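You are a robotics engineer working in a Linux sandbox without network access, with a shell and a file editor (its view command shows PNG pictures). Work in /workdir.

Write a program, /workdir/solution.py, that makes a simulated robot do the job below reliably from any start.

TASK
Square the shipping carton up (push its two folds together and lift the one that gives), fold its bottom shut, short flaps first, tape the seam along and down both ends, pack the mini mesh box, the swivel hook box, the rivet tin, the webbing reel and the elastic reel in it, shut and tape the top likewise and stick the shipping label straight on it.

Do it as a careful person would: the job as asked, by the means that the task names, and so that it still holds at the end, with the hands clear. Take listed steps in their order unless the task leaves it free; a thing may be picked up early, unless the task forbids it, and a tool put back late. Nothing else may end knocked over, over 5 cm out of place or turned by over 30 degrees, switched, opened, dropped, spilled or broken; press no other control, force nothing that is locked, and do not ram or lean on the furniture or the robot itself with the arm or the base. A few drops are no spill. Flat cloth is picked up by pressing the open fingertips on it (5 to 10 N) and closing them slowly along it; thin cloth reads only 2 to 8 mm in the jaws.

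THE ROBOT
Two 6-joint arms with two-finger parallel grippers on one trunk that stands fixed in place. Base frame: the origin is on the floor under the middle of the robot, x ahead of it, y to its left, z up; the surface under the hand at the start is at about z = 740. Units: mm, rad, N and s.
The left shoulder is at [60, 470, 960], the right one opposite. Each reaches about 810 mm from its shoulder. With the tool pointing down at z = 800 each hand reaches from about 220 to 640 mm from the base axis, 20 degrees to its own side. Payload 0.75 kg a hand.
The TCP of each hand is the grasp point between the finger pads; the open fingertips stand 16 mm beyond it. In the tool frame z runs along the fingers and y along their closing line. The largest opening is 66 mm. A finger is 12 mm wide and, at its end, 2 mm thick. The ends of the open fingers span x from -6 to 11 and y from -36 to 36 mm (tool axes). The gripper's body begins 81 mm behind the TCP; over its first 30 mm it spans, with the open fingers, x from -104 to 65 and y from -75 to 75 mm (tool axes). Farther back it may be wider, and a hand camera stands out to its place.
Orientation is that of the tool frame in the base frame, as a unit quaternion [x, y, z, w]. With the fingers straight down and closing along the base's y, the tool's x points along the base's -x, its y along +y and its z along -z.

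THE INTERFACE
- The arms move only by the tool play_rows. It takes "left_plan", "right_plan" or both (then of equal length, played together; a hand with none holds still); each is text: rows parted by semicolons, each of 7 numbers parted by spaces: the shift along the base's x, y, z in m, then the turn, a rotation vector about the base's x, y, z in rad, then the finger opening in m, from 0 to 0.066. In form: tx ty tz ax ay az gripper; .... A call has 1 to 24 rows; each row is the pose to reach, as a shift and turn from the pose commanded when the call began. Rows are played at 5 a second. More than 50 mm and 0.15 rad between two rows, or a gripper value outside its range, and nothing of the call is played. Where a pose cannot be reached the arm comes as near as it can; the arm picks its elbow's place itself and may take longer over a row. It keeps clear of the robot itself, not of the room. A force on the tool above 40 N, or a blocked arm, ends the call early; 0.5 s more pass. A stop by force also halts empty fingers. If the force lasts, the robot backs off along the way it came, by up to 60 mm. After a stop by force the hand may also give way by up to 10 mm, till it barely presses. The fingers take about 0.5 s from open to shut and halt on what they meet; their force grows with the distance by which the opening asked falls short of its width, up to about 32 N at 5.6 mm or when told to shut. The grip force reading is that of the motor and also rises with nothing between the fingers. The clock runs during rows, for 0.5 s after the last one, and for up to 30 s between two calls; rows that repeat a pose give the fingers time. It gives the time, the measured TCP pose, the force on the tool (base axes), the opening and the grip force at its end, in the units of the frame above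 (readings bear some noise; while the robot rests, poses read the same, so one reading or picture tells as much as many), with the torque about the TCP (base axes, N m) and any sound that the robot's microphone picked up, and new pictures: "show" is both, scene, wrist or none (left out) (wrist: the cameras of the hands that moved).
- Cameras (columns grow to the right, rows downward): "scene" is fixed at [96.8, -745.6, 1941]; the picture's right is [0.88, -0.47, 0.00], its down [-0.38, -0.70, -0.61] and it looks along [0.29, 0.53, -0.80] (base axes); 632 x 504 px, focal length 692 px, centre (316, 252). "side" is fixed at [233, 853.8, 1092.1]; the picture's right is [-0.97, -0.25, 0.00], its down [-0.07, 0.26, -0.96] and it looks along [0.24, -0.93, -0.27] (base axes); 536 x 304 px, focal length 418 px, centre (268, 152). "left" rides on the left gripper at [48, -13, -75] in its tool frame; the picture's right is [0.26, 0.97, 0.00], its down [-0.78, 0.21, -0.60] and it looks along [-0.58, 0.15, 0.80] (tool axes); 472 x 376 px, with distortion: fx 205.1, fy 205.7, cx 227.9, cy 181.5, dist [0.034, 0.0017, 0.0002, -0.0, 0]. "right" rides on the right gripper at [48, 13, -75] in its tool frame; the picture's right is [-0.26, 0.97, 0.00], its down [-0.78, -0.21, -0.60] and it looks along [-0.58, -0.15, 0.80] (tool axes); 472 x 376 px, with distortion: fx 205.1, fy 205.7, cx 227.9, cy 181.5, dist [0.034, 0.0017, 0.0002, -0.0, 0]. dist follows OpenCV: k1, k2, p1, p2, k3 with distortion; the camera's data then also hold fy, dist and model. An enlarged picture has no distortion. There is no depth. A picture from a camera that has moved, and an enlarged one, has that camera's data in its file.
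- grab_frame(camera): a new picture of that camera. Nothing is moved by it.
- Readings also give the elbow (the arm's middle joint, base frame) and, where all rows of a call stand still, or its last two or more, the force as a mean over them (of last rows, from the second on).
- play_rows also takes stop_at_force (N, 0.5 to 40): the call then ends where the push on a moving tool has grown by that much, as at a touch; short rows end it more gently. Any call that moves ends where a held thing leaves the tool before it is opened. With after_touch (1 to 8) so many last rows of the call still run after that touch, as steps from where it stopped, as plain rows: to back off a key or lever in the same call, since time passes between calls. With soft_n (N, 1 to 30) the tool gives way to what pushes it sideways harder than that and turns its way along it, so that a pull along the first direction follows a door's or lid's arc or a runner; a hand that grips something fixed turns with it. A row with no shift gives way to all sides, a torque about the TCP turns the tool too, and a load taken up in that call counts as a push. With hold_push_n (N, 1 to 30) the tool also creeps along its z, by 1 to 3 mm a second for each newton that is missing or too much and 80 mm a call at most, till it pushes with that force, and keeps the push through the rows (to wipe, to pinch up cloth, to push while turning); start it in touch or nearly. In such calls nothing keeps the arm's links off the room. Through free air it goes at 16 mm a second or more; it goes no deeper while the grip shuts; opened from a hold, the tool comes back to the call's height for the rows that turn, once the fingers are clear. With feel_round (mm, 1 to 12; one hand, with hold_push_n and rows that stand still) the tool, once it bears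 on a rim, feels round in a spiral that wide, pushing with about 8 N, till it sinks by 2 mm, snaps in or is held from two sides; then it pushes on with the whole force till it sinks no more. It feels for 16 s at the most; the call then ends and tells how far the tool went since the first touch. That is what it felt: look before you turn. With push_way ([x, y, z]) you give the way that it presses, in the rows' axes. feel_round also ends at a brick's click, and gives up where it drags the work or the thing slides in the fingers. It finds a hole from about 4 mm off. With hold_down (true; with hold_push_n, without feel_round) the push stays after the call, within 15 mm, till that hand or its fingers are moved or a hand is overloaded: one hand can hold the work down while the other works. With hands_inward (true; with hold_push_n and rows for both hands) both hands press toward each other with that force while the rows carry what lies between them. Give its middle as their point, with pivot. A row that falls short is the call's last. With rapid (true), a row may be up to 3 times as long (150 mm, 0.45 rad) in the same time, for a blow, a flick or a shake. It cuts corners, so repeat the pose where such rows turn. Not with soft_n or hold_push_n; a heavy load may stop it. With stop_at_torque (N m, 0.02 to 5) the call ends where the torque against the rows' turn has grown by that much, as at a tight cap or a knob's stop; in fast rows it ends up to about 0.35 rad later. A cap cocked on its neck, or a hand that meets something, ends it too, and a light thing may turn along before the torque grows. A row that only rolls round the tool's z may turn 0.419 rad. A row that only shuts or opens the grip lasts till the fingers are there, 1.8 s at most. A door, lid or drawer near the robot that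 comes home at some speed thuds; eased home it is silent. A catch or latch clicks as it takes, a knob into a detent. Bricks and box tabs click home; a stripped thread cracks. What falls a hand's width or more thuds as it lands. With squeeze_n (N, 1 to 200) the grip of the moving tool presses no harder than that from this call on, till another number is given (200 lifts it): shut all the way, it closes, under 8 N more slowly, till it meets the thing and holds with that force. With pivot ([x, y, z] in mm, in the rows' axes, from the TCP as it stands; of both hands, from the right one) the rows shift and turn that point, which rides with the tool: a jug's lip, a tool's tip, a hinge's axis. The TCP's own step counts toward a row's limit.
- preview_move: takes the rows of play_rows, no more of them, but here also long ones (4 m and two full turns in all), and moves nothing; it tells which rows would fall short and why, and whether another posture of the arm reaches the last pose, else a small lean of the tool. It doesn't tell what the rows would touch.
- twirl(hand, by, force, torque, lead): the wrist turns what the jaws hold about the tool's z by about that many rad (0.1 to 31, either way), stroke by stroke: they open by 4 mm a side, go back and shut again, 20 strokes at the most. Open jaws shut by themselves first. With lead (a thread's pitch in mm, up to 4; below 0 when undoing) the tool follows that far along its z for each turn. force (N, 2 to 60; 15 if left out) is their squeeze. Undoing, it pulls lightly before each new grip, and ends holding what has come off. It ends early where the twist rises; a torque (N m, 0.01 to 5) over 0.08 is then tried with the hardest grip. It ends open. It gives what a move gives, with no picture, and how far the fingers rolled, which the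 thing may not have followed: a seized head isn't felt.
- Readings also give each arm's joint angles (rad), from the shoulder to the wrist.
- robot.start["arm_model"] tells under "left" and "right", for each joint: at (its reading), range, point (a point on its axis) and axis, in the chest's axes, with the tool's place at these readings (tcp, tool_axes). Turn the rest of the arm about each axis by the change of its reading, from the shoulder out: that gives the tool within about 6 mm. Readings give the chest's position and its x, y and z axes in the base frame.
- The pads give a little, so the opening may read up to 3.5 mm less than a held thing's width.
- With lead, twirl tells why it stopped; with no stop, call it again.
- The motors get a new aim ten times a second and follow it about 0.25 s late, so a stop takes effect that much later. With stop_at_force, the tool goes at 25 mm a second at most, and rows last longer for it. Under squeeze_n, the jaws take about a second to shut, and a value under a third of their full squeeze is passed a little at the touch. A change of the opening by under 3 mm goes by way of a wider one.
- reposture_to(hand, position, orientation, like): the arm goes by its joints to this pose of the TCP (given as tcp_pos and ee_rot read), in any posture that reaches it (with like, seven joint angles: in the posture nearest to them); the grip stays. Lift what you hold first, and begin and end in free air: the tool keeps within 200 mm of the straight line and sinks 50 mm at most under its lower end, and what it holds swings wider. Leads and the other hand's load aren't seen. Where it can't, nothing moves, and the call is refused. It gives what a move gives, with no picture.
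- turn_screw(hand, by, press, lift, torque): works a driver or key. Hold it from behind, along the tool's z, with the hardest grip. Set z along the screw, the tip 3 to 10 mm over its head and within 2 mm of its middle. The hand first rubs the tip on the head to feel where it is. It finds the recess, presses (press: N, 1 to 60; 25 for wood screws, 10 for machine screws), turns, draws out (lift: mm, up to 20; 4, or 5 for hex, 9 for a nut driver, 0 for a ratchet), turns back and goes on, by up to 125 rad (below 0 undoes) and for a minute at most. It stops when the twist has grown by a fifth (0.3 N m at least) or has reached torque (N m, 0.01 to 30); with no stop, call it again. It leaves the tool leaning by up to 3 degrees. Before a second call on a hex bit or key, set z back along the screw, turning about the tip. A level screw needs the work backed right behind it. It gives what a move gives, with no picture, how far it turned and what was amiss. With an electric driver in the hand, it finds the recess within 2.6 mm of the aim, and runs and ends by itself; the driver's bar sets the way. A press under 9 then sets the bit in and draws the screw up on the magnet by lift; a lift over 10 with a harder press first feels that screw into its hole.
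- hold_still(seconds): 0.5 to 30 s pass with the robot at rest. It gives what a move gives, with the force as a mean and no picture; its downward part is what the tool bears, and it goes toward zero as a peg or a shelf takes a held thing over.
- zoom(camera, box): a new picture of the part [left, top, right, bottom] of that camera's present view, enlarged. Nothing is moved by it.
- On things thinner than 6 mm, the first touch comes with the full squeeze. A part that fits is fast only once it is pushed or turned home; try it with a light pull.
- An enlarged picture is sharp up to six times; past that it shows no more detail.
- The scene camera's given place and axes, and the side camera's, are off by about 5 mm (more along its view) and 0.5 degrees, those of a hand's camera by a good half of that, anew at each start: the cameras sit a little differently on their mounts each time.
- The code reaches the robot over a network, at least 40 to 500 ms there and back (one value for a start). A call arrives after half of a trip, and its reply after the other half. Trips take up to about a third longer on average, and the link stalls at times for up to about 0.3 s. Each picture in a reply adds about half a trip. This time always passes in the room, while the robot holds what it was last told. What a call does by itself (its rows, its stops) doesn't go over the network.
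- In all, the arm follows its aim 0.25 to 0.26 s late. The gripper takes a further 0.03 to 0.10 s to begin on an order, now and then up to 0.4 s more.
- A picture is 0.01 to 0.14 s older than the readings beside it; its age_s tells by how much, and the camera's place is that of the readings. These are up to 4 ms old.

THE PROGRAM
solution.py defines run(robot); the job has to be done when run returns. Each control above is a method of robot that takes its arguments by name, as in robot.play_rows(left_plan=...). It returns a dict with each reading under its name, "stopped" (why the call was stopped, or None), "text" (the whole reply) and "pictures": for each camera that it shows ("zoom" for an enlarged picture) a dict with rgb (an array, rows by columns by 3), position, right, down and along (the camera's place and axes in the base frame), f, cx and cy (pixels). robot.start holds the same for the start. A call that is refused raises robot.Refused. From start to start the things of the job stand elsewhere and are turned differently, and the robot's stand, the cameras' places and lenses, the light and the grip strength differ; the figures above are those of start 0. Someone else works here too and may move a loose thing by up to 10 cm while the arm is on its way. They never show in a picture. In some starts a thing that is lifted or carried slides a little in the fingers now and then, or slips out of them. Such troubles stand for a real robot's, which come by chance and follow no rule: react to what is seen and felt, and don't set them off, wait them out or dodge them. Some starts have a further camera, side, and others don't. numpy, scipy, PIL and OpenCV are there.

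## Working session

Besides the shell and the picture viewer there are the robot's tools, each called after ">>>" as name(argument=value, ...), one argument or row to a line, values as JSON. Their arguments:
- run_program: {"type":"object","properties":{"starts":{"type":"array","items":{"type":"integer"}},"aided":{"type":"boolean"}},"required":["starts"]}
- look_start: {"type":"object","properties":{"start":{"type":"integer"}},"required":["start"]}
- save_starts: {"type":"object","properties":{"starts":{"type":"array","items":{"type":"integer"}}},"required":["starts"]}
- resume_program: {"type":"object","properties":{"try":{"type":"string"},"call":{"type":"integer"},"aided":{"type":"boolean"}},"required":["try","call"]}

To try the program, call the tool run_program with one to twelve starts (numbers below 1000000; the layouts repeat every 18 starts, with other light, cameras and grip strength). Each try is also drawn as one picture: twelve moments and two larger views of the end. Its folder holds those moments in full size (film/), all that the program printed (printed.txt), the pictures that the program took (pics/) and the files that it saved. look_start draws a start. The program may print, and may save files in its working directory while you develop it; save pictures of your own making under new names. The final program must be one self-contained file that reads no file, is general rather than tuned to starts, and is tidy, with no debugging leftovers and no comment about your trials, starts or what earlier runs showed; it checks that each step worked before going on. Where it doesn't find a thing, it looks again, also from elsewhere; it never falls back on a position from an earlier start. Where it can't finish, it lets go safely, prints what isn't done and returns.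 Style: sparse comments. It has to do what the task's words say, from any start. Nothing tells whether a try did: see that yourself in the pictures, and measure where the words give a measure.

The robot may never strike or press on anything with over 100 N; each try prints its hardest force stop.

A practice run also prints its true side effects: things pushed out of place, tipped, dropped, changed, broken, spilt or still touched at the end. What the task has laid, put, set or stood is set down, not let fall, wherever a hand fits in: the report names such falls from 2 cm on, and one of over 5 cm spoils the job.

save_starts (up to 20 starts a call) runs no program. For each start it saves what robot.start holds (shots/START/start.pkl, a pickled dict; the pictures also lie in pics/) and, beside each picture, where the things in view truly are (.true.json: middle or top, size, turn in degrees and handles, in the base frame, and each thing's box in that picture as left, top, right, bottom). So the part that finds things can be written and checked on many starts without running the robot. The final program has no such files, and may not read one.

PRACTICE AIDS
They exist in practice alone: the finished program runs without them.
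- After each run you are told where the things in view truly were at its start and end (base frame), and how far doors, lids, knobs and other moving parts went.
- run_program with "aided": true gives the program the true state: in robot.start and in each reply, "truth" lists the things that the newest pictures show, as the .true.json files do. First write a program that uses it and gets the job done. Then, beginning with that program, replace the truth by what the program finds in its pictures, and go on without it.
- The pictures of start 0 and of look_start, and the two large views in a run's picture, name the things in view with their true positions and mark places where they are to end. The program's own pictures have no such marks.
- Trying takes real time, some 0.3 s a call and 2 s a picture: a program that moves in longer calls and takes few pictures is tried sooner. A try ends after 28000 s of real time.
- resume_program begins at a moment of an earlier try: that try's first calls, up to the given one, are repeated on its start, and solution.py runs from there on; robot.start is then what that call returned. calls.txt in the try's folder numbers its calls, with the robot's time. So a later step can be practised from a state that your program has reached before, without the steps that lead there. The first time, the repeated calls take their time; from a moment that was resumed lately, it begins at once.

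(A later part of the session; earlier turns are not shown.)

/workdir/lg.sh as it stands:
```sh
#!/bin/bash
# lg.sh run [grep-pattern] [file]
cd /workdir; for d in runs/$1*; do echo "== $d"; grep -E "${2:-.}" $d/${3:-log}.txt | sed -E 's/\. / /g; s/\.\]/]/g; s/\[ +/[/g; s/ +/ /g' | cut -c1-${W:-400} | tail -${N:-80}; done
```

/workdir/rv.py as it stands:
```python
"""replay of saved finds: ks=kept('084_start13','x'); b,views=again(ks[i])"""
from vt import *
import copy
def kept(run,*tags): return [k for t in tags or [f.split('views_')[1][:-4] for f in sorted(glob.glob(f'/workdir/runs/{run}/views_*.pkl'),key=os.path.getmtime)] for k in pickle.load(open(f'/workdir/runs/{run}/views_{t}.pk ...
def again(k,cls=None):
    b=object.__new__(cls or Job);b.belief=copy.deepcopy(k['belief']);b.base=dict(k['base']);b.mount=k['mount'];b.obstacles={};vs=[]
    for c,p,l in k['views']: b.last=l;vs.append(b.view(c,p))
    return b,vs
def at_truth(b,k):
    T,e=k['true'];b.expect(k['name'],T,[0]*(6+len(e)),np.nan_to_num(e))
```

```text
truly, parts that move: shipping carton back bottom flap turns from 90 (shut) to 0 (open) degrees: 0 at the start, -1.4 to 89.9 on the way, 89.9 at the end; shipping carton right bottom flap turns from 90 (shut) to 0 (open) degrees: -0 at the start, -0 to 140.6 on the way, 90 at the end; shipping carton back wall turns from 90 (shut) to 0 (open) degrees: 178 at the start, 45 to 178 on the way, 92.2 at the end; shipping carton front bottom flap turns from 90 (shut) to 0 (open) degrees: 0 at the start, -1 to 90.3 on the way, 90.3 at the end; shipping carton right wall turns from 90 (shut) to 0 (open) degrees: 2 at the start, 2 to 135.1 on the way, 87.8 at the end; shipping carton left bottom flap turns from 90 (shut) to 0 (open) degrees: 0 at the start, 0 to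 146.9 on the way, 90 at the end; shipping carton left wall turns from 90 (shut) to 0 (open) degrees: 2 at the start, 2 to 135 on the way, 87.8 at the end; shipping carton back top flap turns from 90 (shut) to 0 (open) degrees: 0 at the start, -0.9 to 1.9 on the way, -0.9 at the end

start 3: the program ran to its end; ended at 300 s after 163 calls; force stops 0; side effects: picking tray was pushed out of place; picture: runs/098_start3/film.png
truly, at the start (base frame, mm): shipping carton middle [484.0, -4.0, 742.0], turned -120.0 degrees; mini mesh box middle [550.0, 313.0, 762.0], turned 96.0 degrees; shipping carton inside top [445.0, 18.0, 828.0], turned -120.0 degrees; swivel hook box middle [639.0, 277.0, 757.0], turned 96.0 degrees; rivet tin middle [629.0, 379.0, 756.0], turned 96.0 degrees; webbing reel middle [726.0, 281.0, 759.0], turned 96.0 degrees; elastic reel middle [716.0, 381.0, 765.0], turned 96.0 degrees; shipping label middle [697.0, -387.0, 815.0], turned -78.0 degrees; shipping carton back bottom flap middle [319.0, -106.0, 752.0], turned to 0.0 degrees (shut 90.0, open 0.0); shipping carton back wall middle [400.0, -152.0, 752.0], turned to 178.0 degrees (shut 90.0, open 0.0); shipping carton right bottom flap middle [305.0, -138.0, 745.0], turned to -0.0 degrees (shut 90.0, open 0.0); shipping carton right wall middle [383.0, -183.0, 745.0], turned to 2.0 degrees (shut 90.0, open 0.0); shipping carton front bottom flap middle [402.0, 42.0, 742.0], turned to 0.0 degrees (shut 90.0, open 0.0); shipping carton left bottom flap middle [423.0, 71.0, 749.0], turned to 0.0 degrees (shut 90.0, open 0.0); shipping carton back top flap middle [482.0, -198.0, 752.0], turned to 0.0 degrees (shut 90.0, open 0.0); shipping carton left wall middle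 [501.0, 26.0, 749.0], turned to 2.0 degrees (shut 90.0, open 0.0)
truly, at the end (base frame, mm): shipping carton middle [299.0, 66.0, 742.0], turned -32.0 degrees; mini mesh box middle [399.0, 373.0, 762.0], turned 96.0 degrees; shipping carton inside top [275.0, 29.0, 829.0], turned -32.0 degrees; swivel hook box middle [488.0, 338.0, 757.0], turned 96.0 degrees; rivet tin middle [477.0, 440.0, 756.0], turned 96.0 degrees; webbing reel middle [575.0, 343.0, 759.0], turned 96.0 degrees; elastic reel middle [564.0, 442.0, 765.0], turned 96.0 degrees; shipping label middle [697.0, -387.0, 815.0], turned -78.0 degrees; shipping carton left wall middle [263.0, 89.0, 779.0], turned to 23.1 degrees (shut 90.0, open 0.0); shipping carton left top flap middle [310.0, 165.0, 779.0], turned to -0.2 degrees (shut 90.0, open 0.0); shipping carton back wall middle [431.0, -17.0, 812.0], turned to 156.9 degrees (shut 90.0, open 0.0); shipping carton back top flap middle [481.0, 63.0, 811.0], turned to 1.0 degrees (shut 90.0, open 0.0); shipping carton left bottom flap middle [215.0, 13.0, 778.0], turned to 1.0 degrees (shut 90.0, open 0.0); shipping carton back bottom flap middle [381.0, -96.0, 812.0], turned to 0.0 degrees (shut 90.0, open 0.0); shipping carton front top flap middle [348.0, 146.0, 742.0], turned to 0.7 degrees (shut 90.0, open 0.0); shipping carton front bottom flap middle [249.0, -13.0, 742.0], turned to -0.0 degrees (shut 90.0, open 0.0)
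truly, parts that move: shipping carton back bottom flap turns from 90 (shut) to 0 (open) degrees: 0 at the start, 0 to 0 on the way, 0 at the end; shipping carton back wall turns from 90 (shut) to 0 (open) degrees: 178 at the start, 61.8 to 178 on the way, 156.9 at the end; shipping carton right bottom flap turns from 90 (shut) to 0 (open) degrees: -0 at the start, -0.1 to -0 on the way, -0.1 at the end; shipping carton right wall turns from 90 (shut) to 0 (open) degrees: 2 at the start, 2 to 118.2 on the way, 23.1 at the end; shipping carton front bottom flap turns from 90 (shut) to 0 (open) degrees: 0 at the start, 0 to 0.1 on the way, -0 at the end; shipping carton left bottom flap turns from 90 (shut) to 0 (open) degrees: 0 at the start, 0 to 1.7 on the way, 1 at the end; shipping carton back top flap turns from 90 (shut) to 0 (open) degrees: 0 at the start, 0 to 1 on the way, 1 at the end; shipping carton left wall turns from 90 (shut) to 0 (open) degrees: 2 at the start, 2 to 118.2 on the way, 23.1 at the end

start 4: the program ran to its end; ended at 648 s after 329 calls; force stops 0; side effects: picking tray was pushed out of place; order carton back bottom is still touched; order carton front bottom is still touched; picture: runs/098_start4/film.png
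truly, at the start (base frame, mm): shipping carton middle [401.0, -1.0, 742.0], turned -95.0 degrees; mini mesh box middle [512.0, 334.0, 762.0], turned 74.0 degrees; shipping carton inside top [356.0, 4.0, 828.0], turned -95.0 degrees; swivel hook box middle [582.0, 267.0, 757.0], turned 74.0 degrees; rivet tin middle [609.0, 365.0, 756.0], turned 74.0 degrees; webbing reel middle [664.0, 239.0, 759.0], turned 74.0 degrees; elastic reel middle [691.0, 335.0, 765.0], turned 74.0 degrees; shipping label middle [657.0, -380.0, 815.0], turned -90.0 degrees; shipping carton back bottom flap middle [291.0, -161.0, 752.0], turned to 0.0 degrees (shut 90.0, open 0.0); shipping carton back wall middle [385.0, -170.0, 752.0], turned to 178.0 degrees (shut 90.0, open 0.0); shipping carton right bottom flap middle [292.0, -196.0, 745.0], turned to -0.0 degrees (shut 90.0, open 0.0); shipping carton right wall middle [381.0, -205.0, 745.0], turned to 2.0 degrees (shut 90.0, open 0.0); shipping carton front bottom flap middle [307.0, 8.0, 742.0], turned to 0.0 degrees (shut 90.0, open 0.0); shipping carton left bottom flap middle [314.0, 43.0, 749.0], turned to 0.0 degrees (shut 90.0, open 0.0); shipping carton left wall middle [404.0, 34.0, 749.0], turned to 2.0 degrees (shut 90.0, open 0.0); shipping carton back top flap middle [478.0, -178.0, 752.0], turned to 0.0 degrees (shut 90.0, open 0.0)
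truly, at the end (base frame, mm): shipping carton middle [320.0, -85.0, 876.0], turned -31.0 degrees; mini mesh box middle [405.0, 419.0, 762.0], turned 75.0 degrees; shipping carton inside top [365.0, -11.0, 921.0], turned -31.0 degrees; swivel hook box middle [476.0, 354.0, 757.0], turned 75.0 degrees; rivet tin middle [502.0, 452.0, 756.0], turned 75.0 degrees; webbing reel middle [558.0, 326.0, 759.0], turned 75.0 degrees; elastic reel middle [585.0, 422.0, 765.0], turned 75.0 degrees; shipping label middle [657.0, -380.0, 815.0], turned -90.0 degrees; shipping carton back bottom flap middle [393.0, 23.0, 927.0], turned to 90.0 degrees (shut 90.0, open 0.0); shipping carton front bottom flap middle [342.0, -48.0, 927.0], turned to 90.3 degrees (shut 90.0, open 0.0); shipping carton left bottom flap middle [300.0, 27.0, 923.0], turned to 90.0 degrees (shut 90.0, open 0.0); shipping carton right bottom flap middle [436.0, -52.0, 923.0], turned to 90.0 degrees (shut 90.0, open 0.0); shipping carton back wall middle [415.0, 60.0, 876.0], turned to 92.2 degrees (shut 90.0, open 0.0); shipping carton left wall middle [263.0, 51.0, 876.0], turned to 87.8 degrees (shut 90.0, open 0.0); shipping carton right wall middle [472.0, -76.0, 876.0], turned to 87.8 degrees (shut 90.0, open 0.0); shipping carton back top flap middle [416.0, 61.0, 783.0], turned to -0.7 degrees (shut 90.0, open 0.0)
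truly, parts that move: shipping carton back bottom flap turns from 90 (shut) to 0 (open) degrees: 0 at the start, -1.8 to 90 on the way, 90 at the end; shipping carton back wall turns from 90 (shut) to 0 (open) degrees: 178 at the start, 45 to 178 on the way, 92.2 at the end; shipping carton right bottom flap turns from 90 (shut) to 0 (open) degrees: -0 at the start, -0 to 143.5 on the way, 90 at the end; shipping carton right wall turns from 90 (shut) to 0 (open) degrees: 2 at the start, 2 to 135 on the way, 87.8 at the end; shipping carton front bottom flap turns from 90 (shut) to 0 (open) degrees: 0 at the start, -1.4 to 90.3 on the way, 90.3 at the end; shipping carton left bottom flap turns from 90 (shut) to 0 (open) degrees: 0 at the start, 0 to 146.1 on the way, 90 at the end; shipping carton left wall turns from 90 (shut) to 0 (open) degrees: 2 at the start, 2 to 135 on the way, 87.8 at the end; shipping carton back top flap turns from 90 (shut) to 0 (open) degrees: 0 at the start, -0.7 to 2.9 on the way, -0.7 at the end

start 5: the program ran to its end; ended at 549 s after 327 calls; force stops 0; side effects: picking tray was pushed out of place; order carton back bottom is still touched; order carton front bottom is still touched; picture: runs/098_start5/film.png
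truly, at the start (base frame, mm): shipping carton middle [315.0, -4.0, 742.0], turned -85.0 degrees; mini mesh box middle [648.0, 251.0, 762.0], turned -86.0 degrees; shipping carton inside top [270.0, -8.0, 828.0], turned -85.0 degrees; swivel hook box middle [560.0, 290.0, 757.0], turned -86.0 degrees; rivet tin middle [567.0, 188.0, 756.0], turned -86.0 degrees; webbing reel middle [473.0, 289.0, 759.0], turned -86.0 degrees; elastic reel middle [479.0, 189.0, 765.0], turned -86.0 degrees; shipping label middle [706.0, -410.0, 815.0], turned -89.0 degrees; shipping carton back wall middle [329.0, -174.0, 752.0], turned to 178.0 degrees (shut 90.0, open 0.0); shipping carton left top flap middle [402.0, 38.0, 749.0], turned to 0.0 degrees (shut 90.0, open 0.0); shipping carton left wall middle [312.0, 31.0, 749.0], turned to 2.0 degrees (shut 90.0, open 0.0); shipping carton back top flap middle [423.0, -166.0, 752.0], turned to 0.0 degrees (shut 90.0, open 0.0); shipping carton back bottom flap middle [236.0, -182.0, 752.0], turned to 0.0 degrees (shut 90.0, open 0.0); shipping carton front top flap middle [408.0, 4.0, 742.0], turned to 0.0 degrees (shut 90.0, open 0.0); picking tray middle [558.0, 245.0, 746.0], turned -86.0 degrees; shipping carton front bottom flap middle [221.0, -12.0, 742.0], turned to 0.0 degrees (shut 90.0, open 0.0)
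truly, at the end (base frame, mm): shipping carton middle [315.0, -93.0, 876.0], turned -30.0 degrees; mini mesh box middle [568.0, 368.0, 762.0], turned -86.0 degrees; shipping carton inside top [358.0, -18.0, 921.0], turned -30.0 degrees; swivel hook box middle [480.0, 407.0, 757.0], turned -86.0 degrees; rivet tin middle [487.0, 305.0, 756.0], turned -86.0 degrees; webbing reel middle [392.0, 405.0, 759.0], turned -86.0 degrees; elastic reel middle [400.0, 306.0, 765.0], turned -86.0 degrees; shipping label middle [706.0, -411.0, 815.0], turned -88.0 degrees; shipping carton back bottom flap middle [384.0, 18.0, 927.0], turned to 89.9 degrees (shut 90.0, open 0.0); shipping carton front bottom flap middle [336.0, -56.0, 927.0], turned to 90.3 degrees (shut 90.0, open 0.0); shipping carton left bottom flap middle [292.0, 20.0, 923.0], turned to 90.0 degrees (shut 90.0, open 0.0); shipping carton right bottom flap middle [429.0, -58.0, 923.0], turned to 90.0 degrees (shut 90.0, open 0.0); shipping carton back wall middle [405.0, 55.0, 876.0], turned to 91.4 degrees (shut 90.0, open 0.0); shipping carton left wall middle [255.0, 43.0, 876.0], turned to 88.6 degrees (shut 90.0, open 0.0); shipping carton right wall middle [466.0, -80.0, 876.0], turned to 88.6 degrees (shut 90.0, open 0.0); shipping carton back top flap middle [406.0, 56.0, 783.0], turned to -1.0 degrees (shut 90.0, open 0.0)
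truly, parts that move: shipping carton back wall turns from 90 (shut) to 0 (open) degrees: 178 at the start, 45 to 178 on the way, 91.4 at the end; shipping carton left top flap turns from 90 (shut) to 0 (open) degrees: 0 at the start, 0 to 0 on the way, 0 at the end; shipping carton left wall turns from 90 (shut) to 0 (open) degrees: 2 at the start, 2 to 135 on the way, 88.6 at the end; shipping carton back top flap turns from 90 (shut) to 0 (open) degrees: 0 at the start, -1.2 to 1.7 on the way, -1 at the end; shipping carton back bottom flap turns from 90 (shut) to 0 (open) degrees: 0 at the start, -1.4 to 89.9 on the way, 89.9 at the end; shipping carton front top flap turns from 90 (shut) to 0 (open) degrees: 0 at the start, 0 to 3.4 on the way, 3.4 at the end; shipping carton front bottom flap turns from 90 (shut) to 0 (open) degrees: 0 at the start, -1.8 to 90.3 on the way, 90.3 at the end; shipping carton left bottom flap turns from 90 (shut) to 0 (open) degrees: 0 at the start, 0 to 146 on the way, 90 at the end

start 6: the program ran to its end; ended at 269 s after 168 calls; force stops 0; side effects: picking tray was pushed out of place; picture: runs/098_start6/film.png
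truly, at the start (base frame, mm): shipping carton middle [405.0, 79.0, 742.0], turned -94.0 degrees; mini mesh box middle [651.0, 349.0, 762.0], turned -87.0 degrees; shipping carton inside top [360.0, 82.0, 828.0], turned -94.0 degrees; swivel hook box middle [563.0, 389.0, 757.0], turned -87.0 degrees; rivet tin middle [569.0, 287.0, 756.0], turned -87.0 degrees; webbing reel middle [476.0, 389.0, 759.0], turned -87.0 degrees; elastic reel middle [482.0, 289.0, 765.0], turned -87.0 degrees; shipping label middle [689.0, -343.0, 815.0], turned -91.0 degrees; shipping carton back bottom flap middle [299.0, -84.0, 752.0], turned to 0.0 degrees (shut 90.0, open 0.0); shipping carton right bottom flap middle [301.0, -119.0, 745.0], turned to -0.0 degrees (shut 90.0, open 0.0); picking tray middle [561.0, 344.0, 746.0], turned -87.0 degrees; shipping carton left bottom flap middle [317.0, 120.0, 749.0], turned to 0.0 degrees (shut 90.0, open 0.0); shipping carton back wall middle [393.0, -90.0, 752.0], turned to 178.0 degrees (shut 90.0, open 0.0); shipping carton left wall middle [407.0, 114.0, 749.0], turned to 2.0 degrees (shut 90.0, open 0.0); shipping carton right wall middle [391.0, -126.0, 745.0], turned to 2.0 degrees (shut 90.0, open 0.0); shipping carton front bottom flap middle [311.0, 86.0, 742.0], turned to 0.0 degrees (shut 90.0, open 0.0)
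truly, at the end (base frame, mm): shipping carton middle [392.0, -10.0, 742.0], turned -92.0 degrees; mini mesh box middle [583.0, 403.0, 762.0], turned -87.0 degrees; shipping carton inside top [348.0, -9.0, 828.0], turned -92.0 degrees; swivel hook box middle [496.0, 444.0, 757.0], turned -87.0 degrees; rivet tin middle [502.0, 342.0, 756.0], turned -87.0 degrees; webbing reel middle [409.0, 444.0, 759.0], turned -87.0 degrees; elastic reel middle [414.0, 344.0, 765.0], turned -87.0 degrees; shipping label middle [689.0, -343.0, 815.0], turned -91.0 degrees; shipping carton left bottom flap middle [304.0, 43.0, 793.0], turned to 0.0 degrees (shut 90.0, open 0.0); shipping carton left wall middle [394.0, 40.0, 793.0], turned to 34.0 degrees (shut 90.0, open 0.0); shipping carton back bottom flap middle [294.0, -149.0, 841.0], turned to 0.0 degrees (shut 90.0, open 0.0); shipping carton left top flap middle [483.0, 38.0, 793.0], turned to 0.0 degrees (shut 90.0, open 0.0); shipping carton back wall middle [388.0, -151.0, 841.0], turned to 146.0 degrees (shut 90.0, open 0.0); shipping carton front bottom flap middle [298.0, -8.0, 742.0], turned to 0.3 degrees (shut 90.0, open 0.0); shipping carton back top flap middle [482.0, -154.0, 841.0], turned to 0.0 degrees (shut 90.0, open 0.0); shipping carton right bottom flap middle [297.0, -199.0, 790.0], turned to -0.0 degrees (shut 90.0, open 0.0)
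truly, parts that move: shipping carton back bottom flap turns from 90 (shut) to 0 (open) degrees: 0 at the start, 0 to 0 on the way, 0 at the end; shipping carton right bottom flap turns from 90 (shut) to 0 (open) degrees: -0 at the start, -0 to -0 on the way, -0 at the end; shipping carton left bottom flap turns from 90 (shut) to 0 (open) degrees: 0 at the start, 0 to 0 on the way, 0 at the end; shipping carton back wall turns from 90 (shut) to 0 (open) degrees: 178 at the start, 61.9 to 178 on the way, 146 at the end; shipping carton left wall turns from 90 (shut) to 0 (open) degrees: 2 at the start, 2 to 118.1 on the way, 34 at the end; shipping carton right wall turns from 90 (shut) to 0 (open) degrees: 2 at the start, 2 to 118.1 on the way, 34 at the end; shipping carton front bottom flap turns from 90 (shut) to 0 (open) degrees: 0 at the start, 0 to 0.3 on the way, 0.3 at the end; shipping carton left top flap turns from 90 (shut) to 0 (open) degrees: 0 at the start, 0 to 0 on the way, 0 at the end

start 7: the program ran to its end; ended at 526 s after 330 calls; force stops 0; side effects: none; picture: runs/098_start7/film.png
truly, at the start (base frame, mm): shipping carton middle [479.0, 42.0, 742.0], turned -102.0 degrees; mini mesh box middle [376.0, 383.0, 762.0], turned 80.0 degrees; shipping carton inside top [435.0, 52.0, 828.0], turned -102.0 degrees; swivel hook box middle [451.0, 324.0, 757.0], turned 80.0 degrees; rivet tin middle [469.0, 424.0, 756.0], turned 80.0 degrees; webbing reel middle [536.0, 304.0, 759.0], turned 80.0 degrees; elastic reel middle [554.0, 402.0, 765.0], turned 80.0 degrees; shipping label middle [716.0, -348.0, 815.0], turned -89.0 degrees; shipping carton back bottom flap middle [351.0, -104.0, 752.0], turned to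 0.0 degrees (shut 90.0, open 0.0); picking tray middle [464.0, 367.0, 746.0], turned 80.0 degrees; shipping carton right bottom flap middle [347.0, -139.0, 745.0], turned to -0.0 degrees (shut 90.0, open 0.0); shipping carton front bottom flap middle [387.0, 62.0, 742.0], turned to 0.0 degrees (shut 90.0, open 0.0); shipping carton back wall middle [443.0, -124.0, 752.0], turned to 178.0 degrees (shut 90.0, open 0.0); shipping carton left bottom flap middle [398.0, 96.0, 749.0], turned to 0.0 degrees (shut 90.0, open 0.0); shipping carton left wall middle [486.0, 77.0, 749.0], turned to 2.0 degrees (shut 90.0, open 0.0); shipping carton back top flap middle [534.0, -143.0, 752.0], turned to 0.0 degrees (shut 90.0, open 0.0)
truly, at the end (base frame, mm): shipping carton middle [288.0, -80.0, 882.0], turned -34.0 degrees; mini mesh box middle [376.0, 383.0, 762.0], turned 80.0 degrees; shipping carton inside top [331.0, -7.0, 930.0], turned -34.0 degrees; swivel hook box middle [451.0, 324.0, 757.0], turned 80.0 degrees; rivet tin middle [469.0, 424.0, 756.0], turned 80.0 degrees; webbing reel middle [536.0, 304.0, 759.0], turned 80.0 degrees; elastic reel middle [554.0, 402.0, 765.0], turned 80.0 degrees; shipping label middle [716.0, -348.0, 815.0], turned -89.0 degrees; shipping carton back bottom flap middle [359.0, 27.0, 938.0], turned to 90.3 degrees (shut 90.0, open 0.0); shipping carton back wall middle [390.0, 60.0, 890.0], turned to 91.9 degrees (shut 90.0, open 0.0); blue tape gun middle [285.0, 73.0, 978.0], turned 162.0 degrees; shipping carton right bottom flap middle [398.0, -51.0, 942.0], turned to 90.8 degrees (shut 90.0, open 0.0); shipping carton left bottom flap middle [268.0, 35.0, 921.0], turned to 91.3 degrees (shut 90.0, open 0.0); shipping carton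 front bottom flap middle [306.0, -43.0, 934.0], turned to 90.3 degrees (shut 90.0, open 0.0); shipping carton right wall middle [439.0, -78.0, 902.0], turned to 88.1 degrees (shut 90.0, open 0.0); shipping carton left wall middle [239.0, 58.0, 871.0], turned to 88.1 degrees (shut 90.0, open 0.0)
truly, parts that move: shipping carton back bottom flap turns from 90 (shut) to 0 (open) degrees: 0 at the start, -1.4 to 90.3 on the way, 90.3 at the end; shipping carton right bottom flap turns from 90 (shut) to 0 (open) degrees: -0 at the start, -0 to 142.4 on the way, 90.8 at the end; shipping carton front bottom flap turns from 90 (shut) to 0 (open) degrees: 0 at the start, -1.4 to 90.4 on the way, 90.3 at the end; shipping carton back wall turns from 90 (shut) to 0 (open) degrees: 178 at the start, 45 to 178 on the way, 91.9 at the end; shipping carton left bottom flap turns from 90 (shut) to 0 (open) degrees: 0 at the start, 0 to 146.3 on the way, 91.3 at the end; shipping carton left wall turns from 90 (shut) to 0 (open) degrees: 2 at the start, 2 to 135 on the way, 88.1 at the end; shipping carton back top flap turns from 90 (shut) to 0 (open) degrees: 0 at the start, 0 to 1.7 on the way, 0.6 at the end; shipping carton left top flap turns from 90 (shut) to 0 (open) degrees: 0 at the start, 0 to 0 on the way, -0 at the end

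start 8: the program ran to its end; ended at 669 s after 361 calls; force stops 0; side effects: picking tray was pushed out of place; picture: runs/098_start8/film.png
truly, at the start (base frame, mm): shipping carton middle [452.0, 128.0, 742.0], turned -118.0 degrees; mini mesh box middle [483.0, 398.0, 762.0], turned 93.0 degrees; shipping carton inside top [413.0, 149.0, 828.0], turned -118.0 degrees; swivel hook box middle [570.0, 357.0, 757.0], turned 93.0 degrees; rivet tin middle [565.0, 459.0, 756.0], turned 93.0 degrees; webbing reel middle [658.0, 357.0, 759.0], turned 93.0 degrees; elastic reel middle [653.0, 457.0, 765.0], turned 93.0 degrees; shipping label middle [644.0, -300.0, 815.0], turned -93.0 degrees; shipping carton back wall middle [371.0, -22.0, 752.0], turned to 178.0 degrees (shut 90.0, open 0.0); shipping carton right wall middle [354.0, -53.0, 745.0], turned to 2.0 degrees (shut 90.0, open 0.0); shipping carton back bottom flap middle [288.0, 23.0, 752.0], turned to 0.0 degrees (shut 90.0, open 0.0); shipping carton right bottom flap middle [275.0, -10.0, 745.0], turned to -0.0 degrees (shut 90.0, open 0.0); shipping carton back top flap middle [453.0, -66.0, 752.0], turned to 0.0 degrees (shut 90.0, open 0.0); shipping carton right top flap middle [433.0, -95.0, 745.0], turned to -0.0 degrees (shut 90.0, open 0.0); shipping carton front bottom flap middle [369.0, 173.0, 742.0], turned to 0.0 degrees (shut 90.0, open 0.0); shipping carton left wall middle [469.0, 159.0, 749.0], turned to 2.0 degrees (shut 90.0, open 0.0)
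truly, at the end (base frame, mm): shipping carton middle [318.0, -92.0, 876.0], turned -31.0 degrees; mini mesh box middle [407.0, 436.0, 762.0], turned 93.0 degrees; shipping carton inside top [363.0, -17.0, 921.0], turned -31.0 degrees; swivel hook box middle [494.0, 395.0, 757.0], turned 93.0 degrees; rivet tin middle [489.0, 497.0, 756.0], turned 93.0 degrees; webbing reel middle [581.0, 395.0, 759.0], turned 93.0 degrees; elastic reel middle [576.0, 495.0, 765.0], turned 93.0 degrees; shipping label middle [644.0, -300.0, 815.0], turned -93.0 degrees; shipping carton back bottom flap middle [389.0, 18.0, 927.0], turned to 90.3 degrees (shut 90.0, open 0.0); shipping carton back wall middle [411.0, 55.0, 876.0], turned to 91.5 degrees (shut 90.0, open 0.0); shipping carton front bottom flap middle [340.0, -55.0, 927.0], turned to 90.2 degrees (shut 90.0, open 0.0); shipping carton right bottom flap middle [432.0, -58.0, 923.0], turned to 90.0 degrees (shut 90.0, open 0.0); shipping carton left bottom flap middle [297.0, 21.0, 923.0], turned to 90.0 degrees (shut 90.0, open 0.0); shipping carton right wall middle [469.0, -81.0, 876.0], turned to 88.5 degrees (shut 90.0, open 0.0); shipping carton left wall middle [260.0, 45.0, 876.0], turned to 88.5 degrees (shut 90.0, open 0.0); shipping carton back top flap middle [411.0, 54.0, 783.0], turned to 0.7 degrees (shut 90.0, open 0.0)
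truly, parts that move: shipping carton back wall turns from 90 (shut) to 0 (open) degrees: 178 at the start, 45 to 178 on the way, 91.5 at the end; shipping carton right wall turns from 90 (shut) to 0 (open) degrees: 2 at the start, 2 to 135 on the way, 88.5 at the end; shipping carton back bottom flap turns from 90 (shut) to 0 (open) degrees: 0 at the start, -1.5 to 90.3 on the way, 90.3 at the end; shipping carton right bottom flap turns from 90 (shut) to 0 (open) degrees: -0 at the start, -0 to 141.4 on the way, 90 at the end; shipping carton back top flap turns from 90 (shut) to 0 (open) degrees: 0 at the start, -0.8 to 7.8 on the way, 0.7 at the end; shipping carton right top flap turns from 90 (shut) to 0 (open) degrees: -0 at the start, -0 to 0.2 on the way, 0.2 at the end; shipping carton front bottom flap turns from 90 (shut) to 0 (open) degrees: 0 at the start, -1.4 to 90.3 on the way, 90.2 at the end; shipping carton left wall turns from 90 (shut) to 0 (open) degrees: 2 at the start, 2 to 135 on the way, 88.5 at the end

start 9: the program ran to its end; ended at 318 s after 164 calls; force stops 0; side effects: picking tray was pushed out of place; picture: runs/098_start9/film.png
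truly, at the start (base frame, mm): shipping carton middle [473.0, 58.0, 742.0], turned -86.0 degrees; mini mesh box middle [523.0, 319.0, 762.0], turned -92.0 degrees; shipping carton inside top [428.0, 55.0, 828.0], turned -86.0 degrees; swivel hook box middle [440.0, 368.0, 757.0], turned -92.0 degrees; rivet tin middle [436.0, 266.0, 756.0], turned -92.0 degrees; webbing reel middle [354.0, 376.0, 759.0], turned -92.0 degrees; elastic reel middle [349.0, 276.0, 765.0], turned -92.0 degrees; shipping label middle [671.0, -377.0, 815.0], turned -62.0 degrees; shipping carton back bottom flap middle [391.0, -118.0, 752.0], turned to 0.0 degrees (shut 90.0, open 0.0); shipping carton front bottom flap middle [379.0, 52.0, 742.0], turned to 0.0 degrees (shut 90.0, open 0.0); shipping carton back wall middle [484.0, -111.0, 752.0], turned to 178.0 degrees (shut 90.0, open 0.0); shipping carton left bottom flap middle [380.0, 87.0, 749.0], turned to 0.0 degrees (shut 90.0, open 0.0); picking tray middle [433.0, 323.0, 746.0], turned -92.0 degrees; shipping carton left wall middle [470.0, 93.0, 749.0], turned to 2.0 degrees (shut 90.0, open 0.0); shipping carton back top flap middle [578.0, -105.0, 752.0], turned to 0.0 degrees (shut 90.0, open 0.0); blue tape gun middle [434.0, -308.0, 769.0], turned 16.0 degrees
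truly, at the end (base frame, mm): shipping carton middle [388.0, -21.0, 742.0], turned -92.0 degrees; mini mesh box middle [525.0, 410.0, 762.0], turned -92.0 degrees; shipping carton inside top [343.0, -19.0, 828.0], turned -92.0 degrees; swivel hook box middle [441.0, 458.0, 757.0], turned -92.0 degrees; rivet tin middle [437.0, 357.0, 756.0], turned -92.0 degrees; webbing reel middle [355.0, 467.0, 759.0], turned -92.0 degrees; elastic reel middle [351.0, 367.0, 765.0], turned -93.0 degrees; shipping label middle [671.0, -377.0, 815.0], turned -62.0 degrees; shipping carton left bottom flap middle [300.0, 33.0, 793.0], turned to 0.0 degrees (shut 90.0, open 0.0); shipping carton left wall middle [390.0, 29.0, 793.0], turned to 33.9 degrees (shut 90.0, open 0.0); shipping carton back bottom flap middle [288.0, -158.0, 840.0], turned to 0.0 degrees (shut 90.0, open 0.0); shipping carton left top flap middle [479.0, 26.0, 793.0], turned to 0.0 degrees (shut 90.0, open 0.0); shipping carton back wall middle [382.0, -162.0, 840.0], turned to 146.1 degrees (shut 90.0, open 0.0); shipping carton front bottom flap middle [294.0, -17.0, 742.0], turned to 0.1 degrees (shut 90.0, open 0.0); shipping carton back top flap middle [476.0, -166.0, 840.0], turned to 0.1 degrees (shut 90.0, open 0.0); shipping carton right bottom flap middle [290.0, -209.0, 789.0], turned to -0.0 degrees (shut 90.0, open 0.0)
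truly, parts that move: shipping carton back bottom flap turns from 90 (shut) to 0 (open) degrees: 0 at the start, 0 to 0 on the way, 0 at the end; shipping carton front bottom flap turns from 90 (shut) to 0 (open) degrees: 0 at the start, 0 to 0.1 on the way, 0.1 at the end; shipping carton back wall turns from 90 (shut) to 0 (open) degrees: 178 at the start, 62.1 to 178 on the way, 146.1 at the end; shipping carton left bottom flap turns from 90 (shut) to 0 (open) degrees: 0 at the start, 0 to 0 on the way, 0 at the end; shipping carton left wall turns from 90 (shut) to 0 (open) degrees: 2 at the start, 2 to 117.9 on the way, 33.9 at the end; shipping carton back top flap turns from 90 (shut) to 0 (open) degrees: 0 at the start, 0 to 0.1 on the way, 0.1 at the end; shipping carton left top flap turns from 90 (shut) to 0 (open) degrees: 0 at the start, 0 to 0 on the way, 0 at the end; shipping carton front top flap turns from 90 (shut) to 0 (open) degrees: 0 at the start, 0 to 0 on the way, 0 at the end

start 10: the program ran to its end; ended at 609 s after 338 calls; force stops 0; side effects: picking tray was pushed out of place; picture: runs/098_start10/film.png
truly, at the start (base frame, mm): shipping carton middle [385.0, 102.0, 742.0], turned -102.0 degrees; mini mesh box middle [605.0, 254.0, 762.0], turned 180.0 degrees; shipping carton inside top [341.0, 111.0, 828.0], turned -102.0 degrees; swivel hook box middle [650.0, 339.0, 757.0], turned 180.0 degrees; rivet tin middle [548.0, 339.0, 756.0], turned 180.0 degrees; webbing reel middle [655.0, 426.0, 759.0], turned 180.0 degrees; elastic reel middle [555.0, 426.0, 765.0], turned 180.0 degrees; shipping label middle [607.0, -333.0, 815.0], turned -76.0 degrees; navy mesh sample middle [309.0, 705.0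, 757.0]; shipping carton back bottom flap middle [258.0, -45.0, 752.0], turned to 0.0 degrees (shut 90.0, open 0.0); shipping carton back wall middle [349.0, -64.0, 752.0], turned to 178.0 degrees (shut 90.0, open 0.0); shipping carton right bottom flap middle [254.0, -80.0, 745.0], turned to -0.0 degrees (shut 90.0, open 0.0); shipping carton right wall middle [342.0, -99.0, 745.0], turned to 2.0 degrees (shut 90.0, open 0.0); shipping carton back top flap middle [441.0, -84.0, 752.0], turned to 0.0 degrees (shut 90.0, open 0.0); shipping carton front bottom flap middle [293.0, 122.0, 742.0], turned to 0.0 degrees (shut 90.0, open 0.0); shipping carton left bottom flap middle [304.0, 155.0, 749.0], turned to 0.0 degrees (shut 90.0, open 0.0)
truly, at the end (base frame, mm): shipping carton middle [328.0, -59.0, 876.0], turned -25.0 degrees; mini mesh box middle [540.0, 337.0, 762.0], turned 179.0 degrees; shipping carton inside top [366.0, 20.0, 921.0], turned -25.0 degrees; swivel hook box middle [586.0, 421.0, 757.0], turned 179.0 degrees; rivet tin middle [484.0, 422.0, 756.0], turned 179.0 degrees; webbing reel middle [592.0, 508.0, 759.0], turned 179.0 degrees; elastic reel middle [492.0, 509.0, 765.0], turned 179.0 degrees; shipping label middle [607.0, -333.0, 815.0], turned -76.0 degrees; shipping carton back bottom flap middle [389.0, 57.0, 927.0], turned to 90.3 degrees (shut 90.0, open 0.0); shipping carton right bottom flap middle [440.0, -14.0, 923.0], turned to 90.0 degrees (shut 90.0, open 0.0); shipping carton back wall middle [408.0, 96.0, 876.0], turned to 92.0 degrees (shut 90.0, open 0.0); shipping carton front bottom flap middle [347.0, -20.0, 927.0], turned to 90.2 degrees (shut 90.0, open 0.0); shipping carton left bottom flap middle [296.0, 51.0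, 923.0], turned to 90.0 degrees (shut 90.0, open 0.0); shipping carton right wall middle [478.0, -34.0, 876.0], turned to 88.0 degrees (shut 90.0, open 0.0); shipping carton left wall middle [258.0, 71.0, 876.0], turned to 88.0 degrees (shut 90.0, open 0.0); shipping carton back top flap middle [408.0, 95.0, 783.0], turned to 0.7 degrees (shut 90.0, open 0.0)
truly, parts that move: shipping carton back bottom flap turns from 90 (shut) to 0 (open) degrees: 0 at the start, -1.4 to 90.3 on the way, 90.3 at the end; shipping carton back wall turns from 90 (shut) to 0 (open) degrees: 178 at the start, 45 to 178 on the way, 92 at the end; shipping carton right bottom flap turns from 90 (shut) to 0 (open) degrees: -0 at the start, -0 to 143.2 on the way, 90 at the end; shipping carton right wall turns from 90 (shut) to 0 (open) degrees: 2 at the start, 2 to 135.1 on the way, 88 at the end; shipping carton back top flap turns from 90 (shut) to 0 (open) degrees: 0 at the start, -0.7 to 1.4 on the way, 0.7 at the end; shipping carton front bottom flap turns from 90 (shut) to 0 (open) degrees: 0 at the start, -0.4 to 90.3 on the way, 90.2 at the end; shipping carton left bottom flap turns from 90 (shut) to 0 (open) degrees: 0 at the start, 0 to 146.3 on the way, 90 at the end; shipping carton left wall turns from 90 (shut) to 0 (open) degrees: 2 at the start, 2 to 135.1 on the way, 88 at the end

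start 11: the program ran to its end; ended at 690 s after 348 calls; force stops 0; side effects: picking tray was pushed out of place; picture: runs/098_start11/film.png
truly, at the start (base frame, mm): shipping carton middle [464.0, 30.0, 742.0], turned -93.0 degrees; mini mesh box middle [734.0, 326.0, 762.0], turned -110.0 degrees; shipping carton inside top [419.0, 32.0, 828.0], turned -93.0 degrees; swivel hook box middle [669.0, 398.0, 757.0], turned -110.0 degrees; rivet tin middle [634.0, 302.0, 756.0], turned -110.0 degrees; webbing reel middle [589.0, 432.0, 759.0], turned -110.0 degrees; elastic reel middle [555.0, 338.0, 765.0], turned -110.0 degrees; shipping label middle [672.0, -344.0, 815.0], turned -126.0 degrees; shipping carton back bottom flap middle [360.0, -134.0, 752.0], turned to 0.0 degrees (shut 90.0, open 0.0); shipping carton right bottom flap middle [362.0, -170.0, 745.0], turned to -0.0 degrees (shut 90.0, open 0.0); shipping carton front bottom flap middle [370.0, 35.0, 742.0], turned to 0.0 degrees (shut 90.0, open 0.0); shipping carton back wall middle [454.0, -140.0, 752.0], turned to 178.0 degrees (shut 90.0, open 0.0); shipping carton left bottom flap middle [376.0, 70.0, 749.0], turned to 0.0 degrees (shut 90.0, open 0.0); shipping carton left wall middle [465.0, 65.0, 749.0], turned to 2.0 degrees (shut 90.0, open 0.0); shipping carton back top flap middle [548.0, -145.0, 752.0], turned to 0.0 degrees (shut 90.0, open 0.0); navy mesh sample middle [359.0, 705.0, 757.0]
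truly, at the end (base frame, mm): shipping carton middle [331.0, -89.0, 876.0], turned -31.0 degrees; mini mesh box middle [590.0, 394.0, 762.0], turned -109.0 degrees; shipping carton inside top [376.0, -15.0, 921.0], turned -31.0 degrees; swivel hook box middle [525.0, 464.0, 757.0], turned -109.0 degrees; rivet tin middle [492.0, 367.0, 756.0], turned -109.0 degrees; webbing reel middle [444.0, 497.0, 759.0], turned -109.0 degrees; elastic reel middle [412.0, 402.0, 765.0], turned -109.0 degrees; shipping label middle [672.0, -344.0, 815.0], turned -126.0 degrees; shipping carton back bottom flap middle [402.0, 20.0, 927.0], turned to 90.3 degrees (shut 90.0, open 0.0); shipping carton back wall middle [425.0, 57.0, 876.0], turned to 91.4 degrees (shut 90.0, open 0.0); shipping carton right bottom flap middle [446.0, -56.0, 923.0], turned to 90.0 degrees (shut 90.0, open 0.0); shipping carton left bottom flap middle [310.0, 24.0, 923.0], turned to 90.0 degrees (shut 90.0, open 0.0); shipping carton front bottom flap middle [354.0, -52.0, 927.0], turned to 90.2 degrees (shut 90.0, open 0.0); shipping carton right wall middle [482.0, -79.0, 876.0], turned to 88.6 degrees (shut 90.0, open 0.0); shipping carton left wall middle [274.0, 47.0, 876.0], turned to 88.6 degrees (shut 90.0, open 0.0); shipping carton back top flap middle [424.0, 57.0, 783.0], turned to 0.8 degrees (shut 90.0, open 0.0)
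truly, parts that move: shipping carton back bottom flap turns from 90 (shut) to 0 (open) degrees: 0 at the start, -1.3 to 90.3 on the way, 90.3 at the end; shipping carton right bottom flap turns from 90 (shut) to 0 (open) degrees: -0 at the start, -0 to 140.9 on the way, 90 at the end; shipping carton front bottom flap turns from 90 (shut) to 0 (open) degrees: 0 at the start, -0.3 to 90.3 on the way, 90.2 at the end; shipping carton back wall turns from 90 (shut) to 0 (open) degrees: 178 at the start, 45 to 178 on the way, 91.4 at the end; shipping carton left bottom flap turns from 90 (shut) to 0 (open) degrees: 0 at the start, 0 to 145.7 on the way, 90 at the end; shipping carton left wall turns from 90 (shut) to 0 (open) degrees: 2 at the start, 2 to 135 on the way, 88.6 at the end; shipping carton back top flap turns from 90 (shut) to 0 (open) degrees: 0 at the start, -1.6 to 1.6 on the way, 0.8 at the end; shipping carton left top flap turns from 90 (shut) to 0 (open) degrees: 0 at the start, 0 to 0 on the way, 0 at the end
```

```bash
cd /workdir; for s in 1 2 4 5 7 8 10 11; do N=9 W=200 ./lg.sh 098_start${s}/ "XXX" >/dev/null 2>&1; echo "== $s"; grep -E "^!!|STOP|Fail|lib.py|MARK 4 |DROP|LAND|look" runs/098_start$s/log.txt | sed -E 's/\. / /g; s/\.\]/]/g; s/\[ +/[/g; s/ +/ /g' | cut -c1-170 | tail -7; grep true_up runs/098_start$s/trace.txt | tail -1 | sed 's/.*|//'; done
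```

```text
== 1
!! approach:1014 find kit left 0.92 at[654 347] err[7.9 -6.9 0 ] 0.0
!! seek:992 find kit left 0.96 at[486 430] err[6.3 -6.6 0 ] -0.5
MARK 4 t 269.6 real 198 cpu 14 C[305 -102 876] y-41 t90 W=90 
DROP 514.9 take_gun:1679 [573 -367 806]
!! SLIP 518.4 take_gun:1679 the tape gun has slipped out of the hand None
LAND gun c[573 -317 893] h[524 -337 973] tilt 66 yaw 4.0 z[732.0, 1055.0] C[320 -81 876] y-30 t90 W=88 
 C[318 -91 876] y-30 t90 W=90 
== 2
!! discover:1000 find gun right 0.96 at[564 -413] err[-3.4 22.5 0 ] 0.6
MARK 4 t 259.2 real 193 cpu 16 C[311 -103 876] y-34 t90 W=101 
DROP 499.8 take_gun:1680 [503 -310 860]
!! SLIP 503.0 take_gun:1680 the tape gun has slipped out of the hand None
LAND gun c[426 -375 940] h[408 -387 1033] tilt 81 yaw 16.0 z[772.0, 1109.0] C[311 -101 876] y-30 t90 W=88 FTF=3 
== 4
MARK 4 t 321.8 real 234 cpu 16 C[312 -109 876] y-41 t90 W=91 
!! see_gun:1691 find held gun left 0.88 roller[211 4 37] err[-0 -8 1] rot[-2 -0 0] H[-194 33 1] a38
DROP 613.0 stroke:1738 [541 -121 941]
!! SLIP 617.0 stroke:1738 the tape gun has slipped out of the hand None
LAND gun c[592 -147 1102] h[577 -139 1195] tilt 91 yaw 53.0 z[948.0, 1256.0] C[320 -85 876] y-31 t90 W=88 
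 C[321 -93 876] y-30 t90 W=90 
== 5
!! survey:1149 locate flat carton scene FAIL 0.44 at[315 -4] err[1.8 -1.5 0 ] -0.2
MARK 4 t 265.1 real 201 cpu 15 C[328 -78 876] y-21 t90 W=92 
!! see_gun:1691 find held gun left 0.73 roller[208 23 32] err[2 -0 -11] rot[-3 -1 1] H[-209 34 -0] a44
DROP 518.5 stroke:1738 [519 -103 898]
!! SLIP 521.9 stroke:1738 the tape gun has slipped out of the hand None
LAND gun c[589 -149 1095] h[570 -152 1188] tilt 98 yaw 75.0 z[937.0, 1253.0] C[315 -93 876] y-30 t90 W=89 
 C[317 -99 876] y-30 t90 W=90 
== 7
MARK 4 t 210.0 real 162 cpu 13 C[308 -108 876] y-41 t90 W=90 
DROP 501.2 lay_gun:1784 [398 -34 983]
!! SLIP 504.3 lay_gun:1784 the tape gun has slipped out of the hand None
LAND gun c[285 73 978] h[376 43 974] tilt 89 yaw 162.0 z[882.0, 1074.0] C[288 -80 882] y-34 t88 W=88 LBF=91 RBF=91 
 C[318 -96 876] y-30 t90 W=90 
== 8
MARK 4 t 277.6 real 202 cpu 15 C[333 -82 876] y-23 t90 W=94 
!! approach:1014 find gun right 0.96 at[549 -279] err[-0.8 10.9 0 ] 1.3
!! approach:1014 find gun right 0.96 at[549 -279] err[-1.1 9.4 0 ] 0.6
!! see_gun:1691 find held gun left 0.92 roller[110 6 21] err[-10 1 -6] rot[-2 -0 -0] H[-208 33 -0] a41
DROP 638.1 lay_gun:1784 [537 -145 941]
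!! SLIP 641.5 lay_gun:1784 the tape gun has slipped out of the hand None
LAND gun c[538 -250 767] h[528 -345 761] tilt 176 yaw 94.0 z[727.0, 808.0] C[318 -92 876] y-31 t90 W=88 
 C[313 -99 876] y-30 t90 W=88 
== 10
MARK 4 t 244.9 real 177 cpu 13 C[308 -111 876] y-42 t90 W=90 
!! see_gun:1691 find held gun left 0.92 roller[112 12 23] err[-11 -4 -10] rot[-6 -1 -2] H[-212 32 -5] a39
!! see_gun:1691 find held gun left 0.94 roller[67 -2 16] err[-7 -3 -5] rot[-3 -1 -1] H[-207 32 -4] a39
DROP 573.5 lay_gun:1784 [447 -408 824]
!! SLIP 577.0 lay_gun:1784 the tape gun has slipped out of the hand None
LAND gun c[405 -254 789] h[386 -163 772] tilt 90 yaw -78.0 z[676.0, 903.0] C[328 -59 876] y-25 t90 W=88 
 C[324 -99 876] y-31 t90 W=92 
== 11
!! see_carton:1337 find carton left+right 0.96 at[365 6] err[-7.3 -1.4 0 ] 0.0 v[-2 0 1 -1 -1 0] true[-2 0 0 0 0 0]
MARK 4 t 296.9 real 212 cpu 14 C[336 -76 876] y-21 t90 W=92 
!! see_carton:1337 find carton left+right 0.97 at[370 -20] err[-7 -1.4 0 ] -0.0 v[1 -0 2 -2 -2 1] true[1 0 1 0 -1 0]
!! see_gun:1691 find held gun left 0.92 roller[110 -4 18] err[-8 -4 -4] rot[2 -0 -1] H[-212 33 5] a33
DROP 649.6 lay_gun:1784 [572 -401 780]
!! SLIP 653.4 lay_gun:1784 the tape gun has slipped out of the hand None
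LAND gun c[467 -81 1084] h[449 -70 1176] tilt 90 yaw -24.0 z[928.0, 1239.0] C[331 -89 876] y-31 t90 W=89 
 C[325 -95 876] y-30 t90 W=89 
```

```bash
cd /workdir; cat > m1.py <<'E'
import os;os.environ['NOBUILD']='1'
from rv import *
rows=[]
for s in (1,2,4,5,7,8,10,11):
    k=kept('098_start%d'%s,'7')[-1]
    ims=[cv2.resize(p['rgb'],(236,188)) for c,p,l in k['views'] if c!='side']
    ims+= [ims[0]*0]*(6-len(ims))
    r=np.hstack(ims);cv2.putText(r,str(s),(3,18),0,.7,(255,255,0),2);rows.append(r)
cv2.imwrite('m.png',np.vstack(rows)[...,::-1])
E
python3 m1.py
```

```text
(no output)
```

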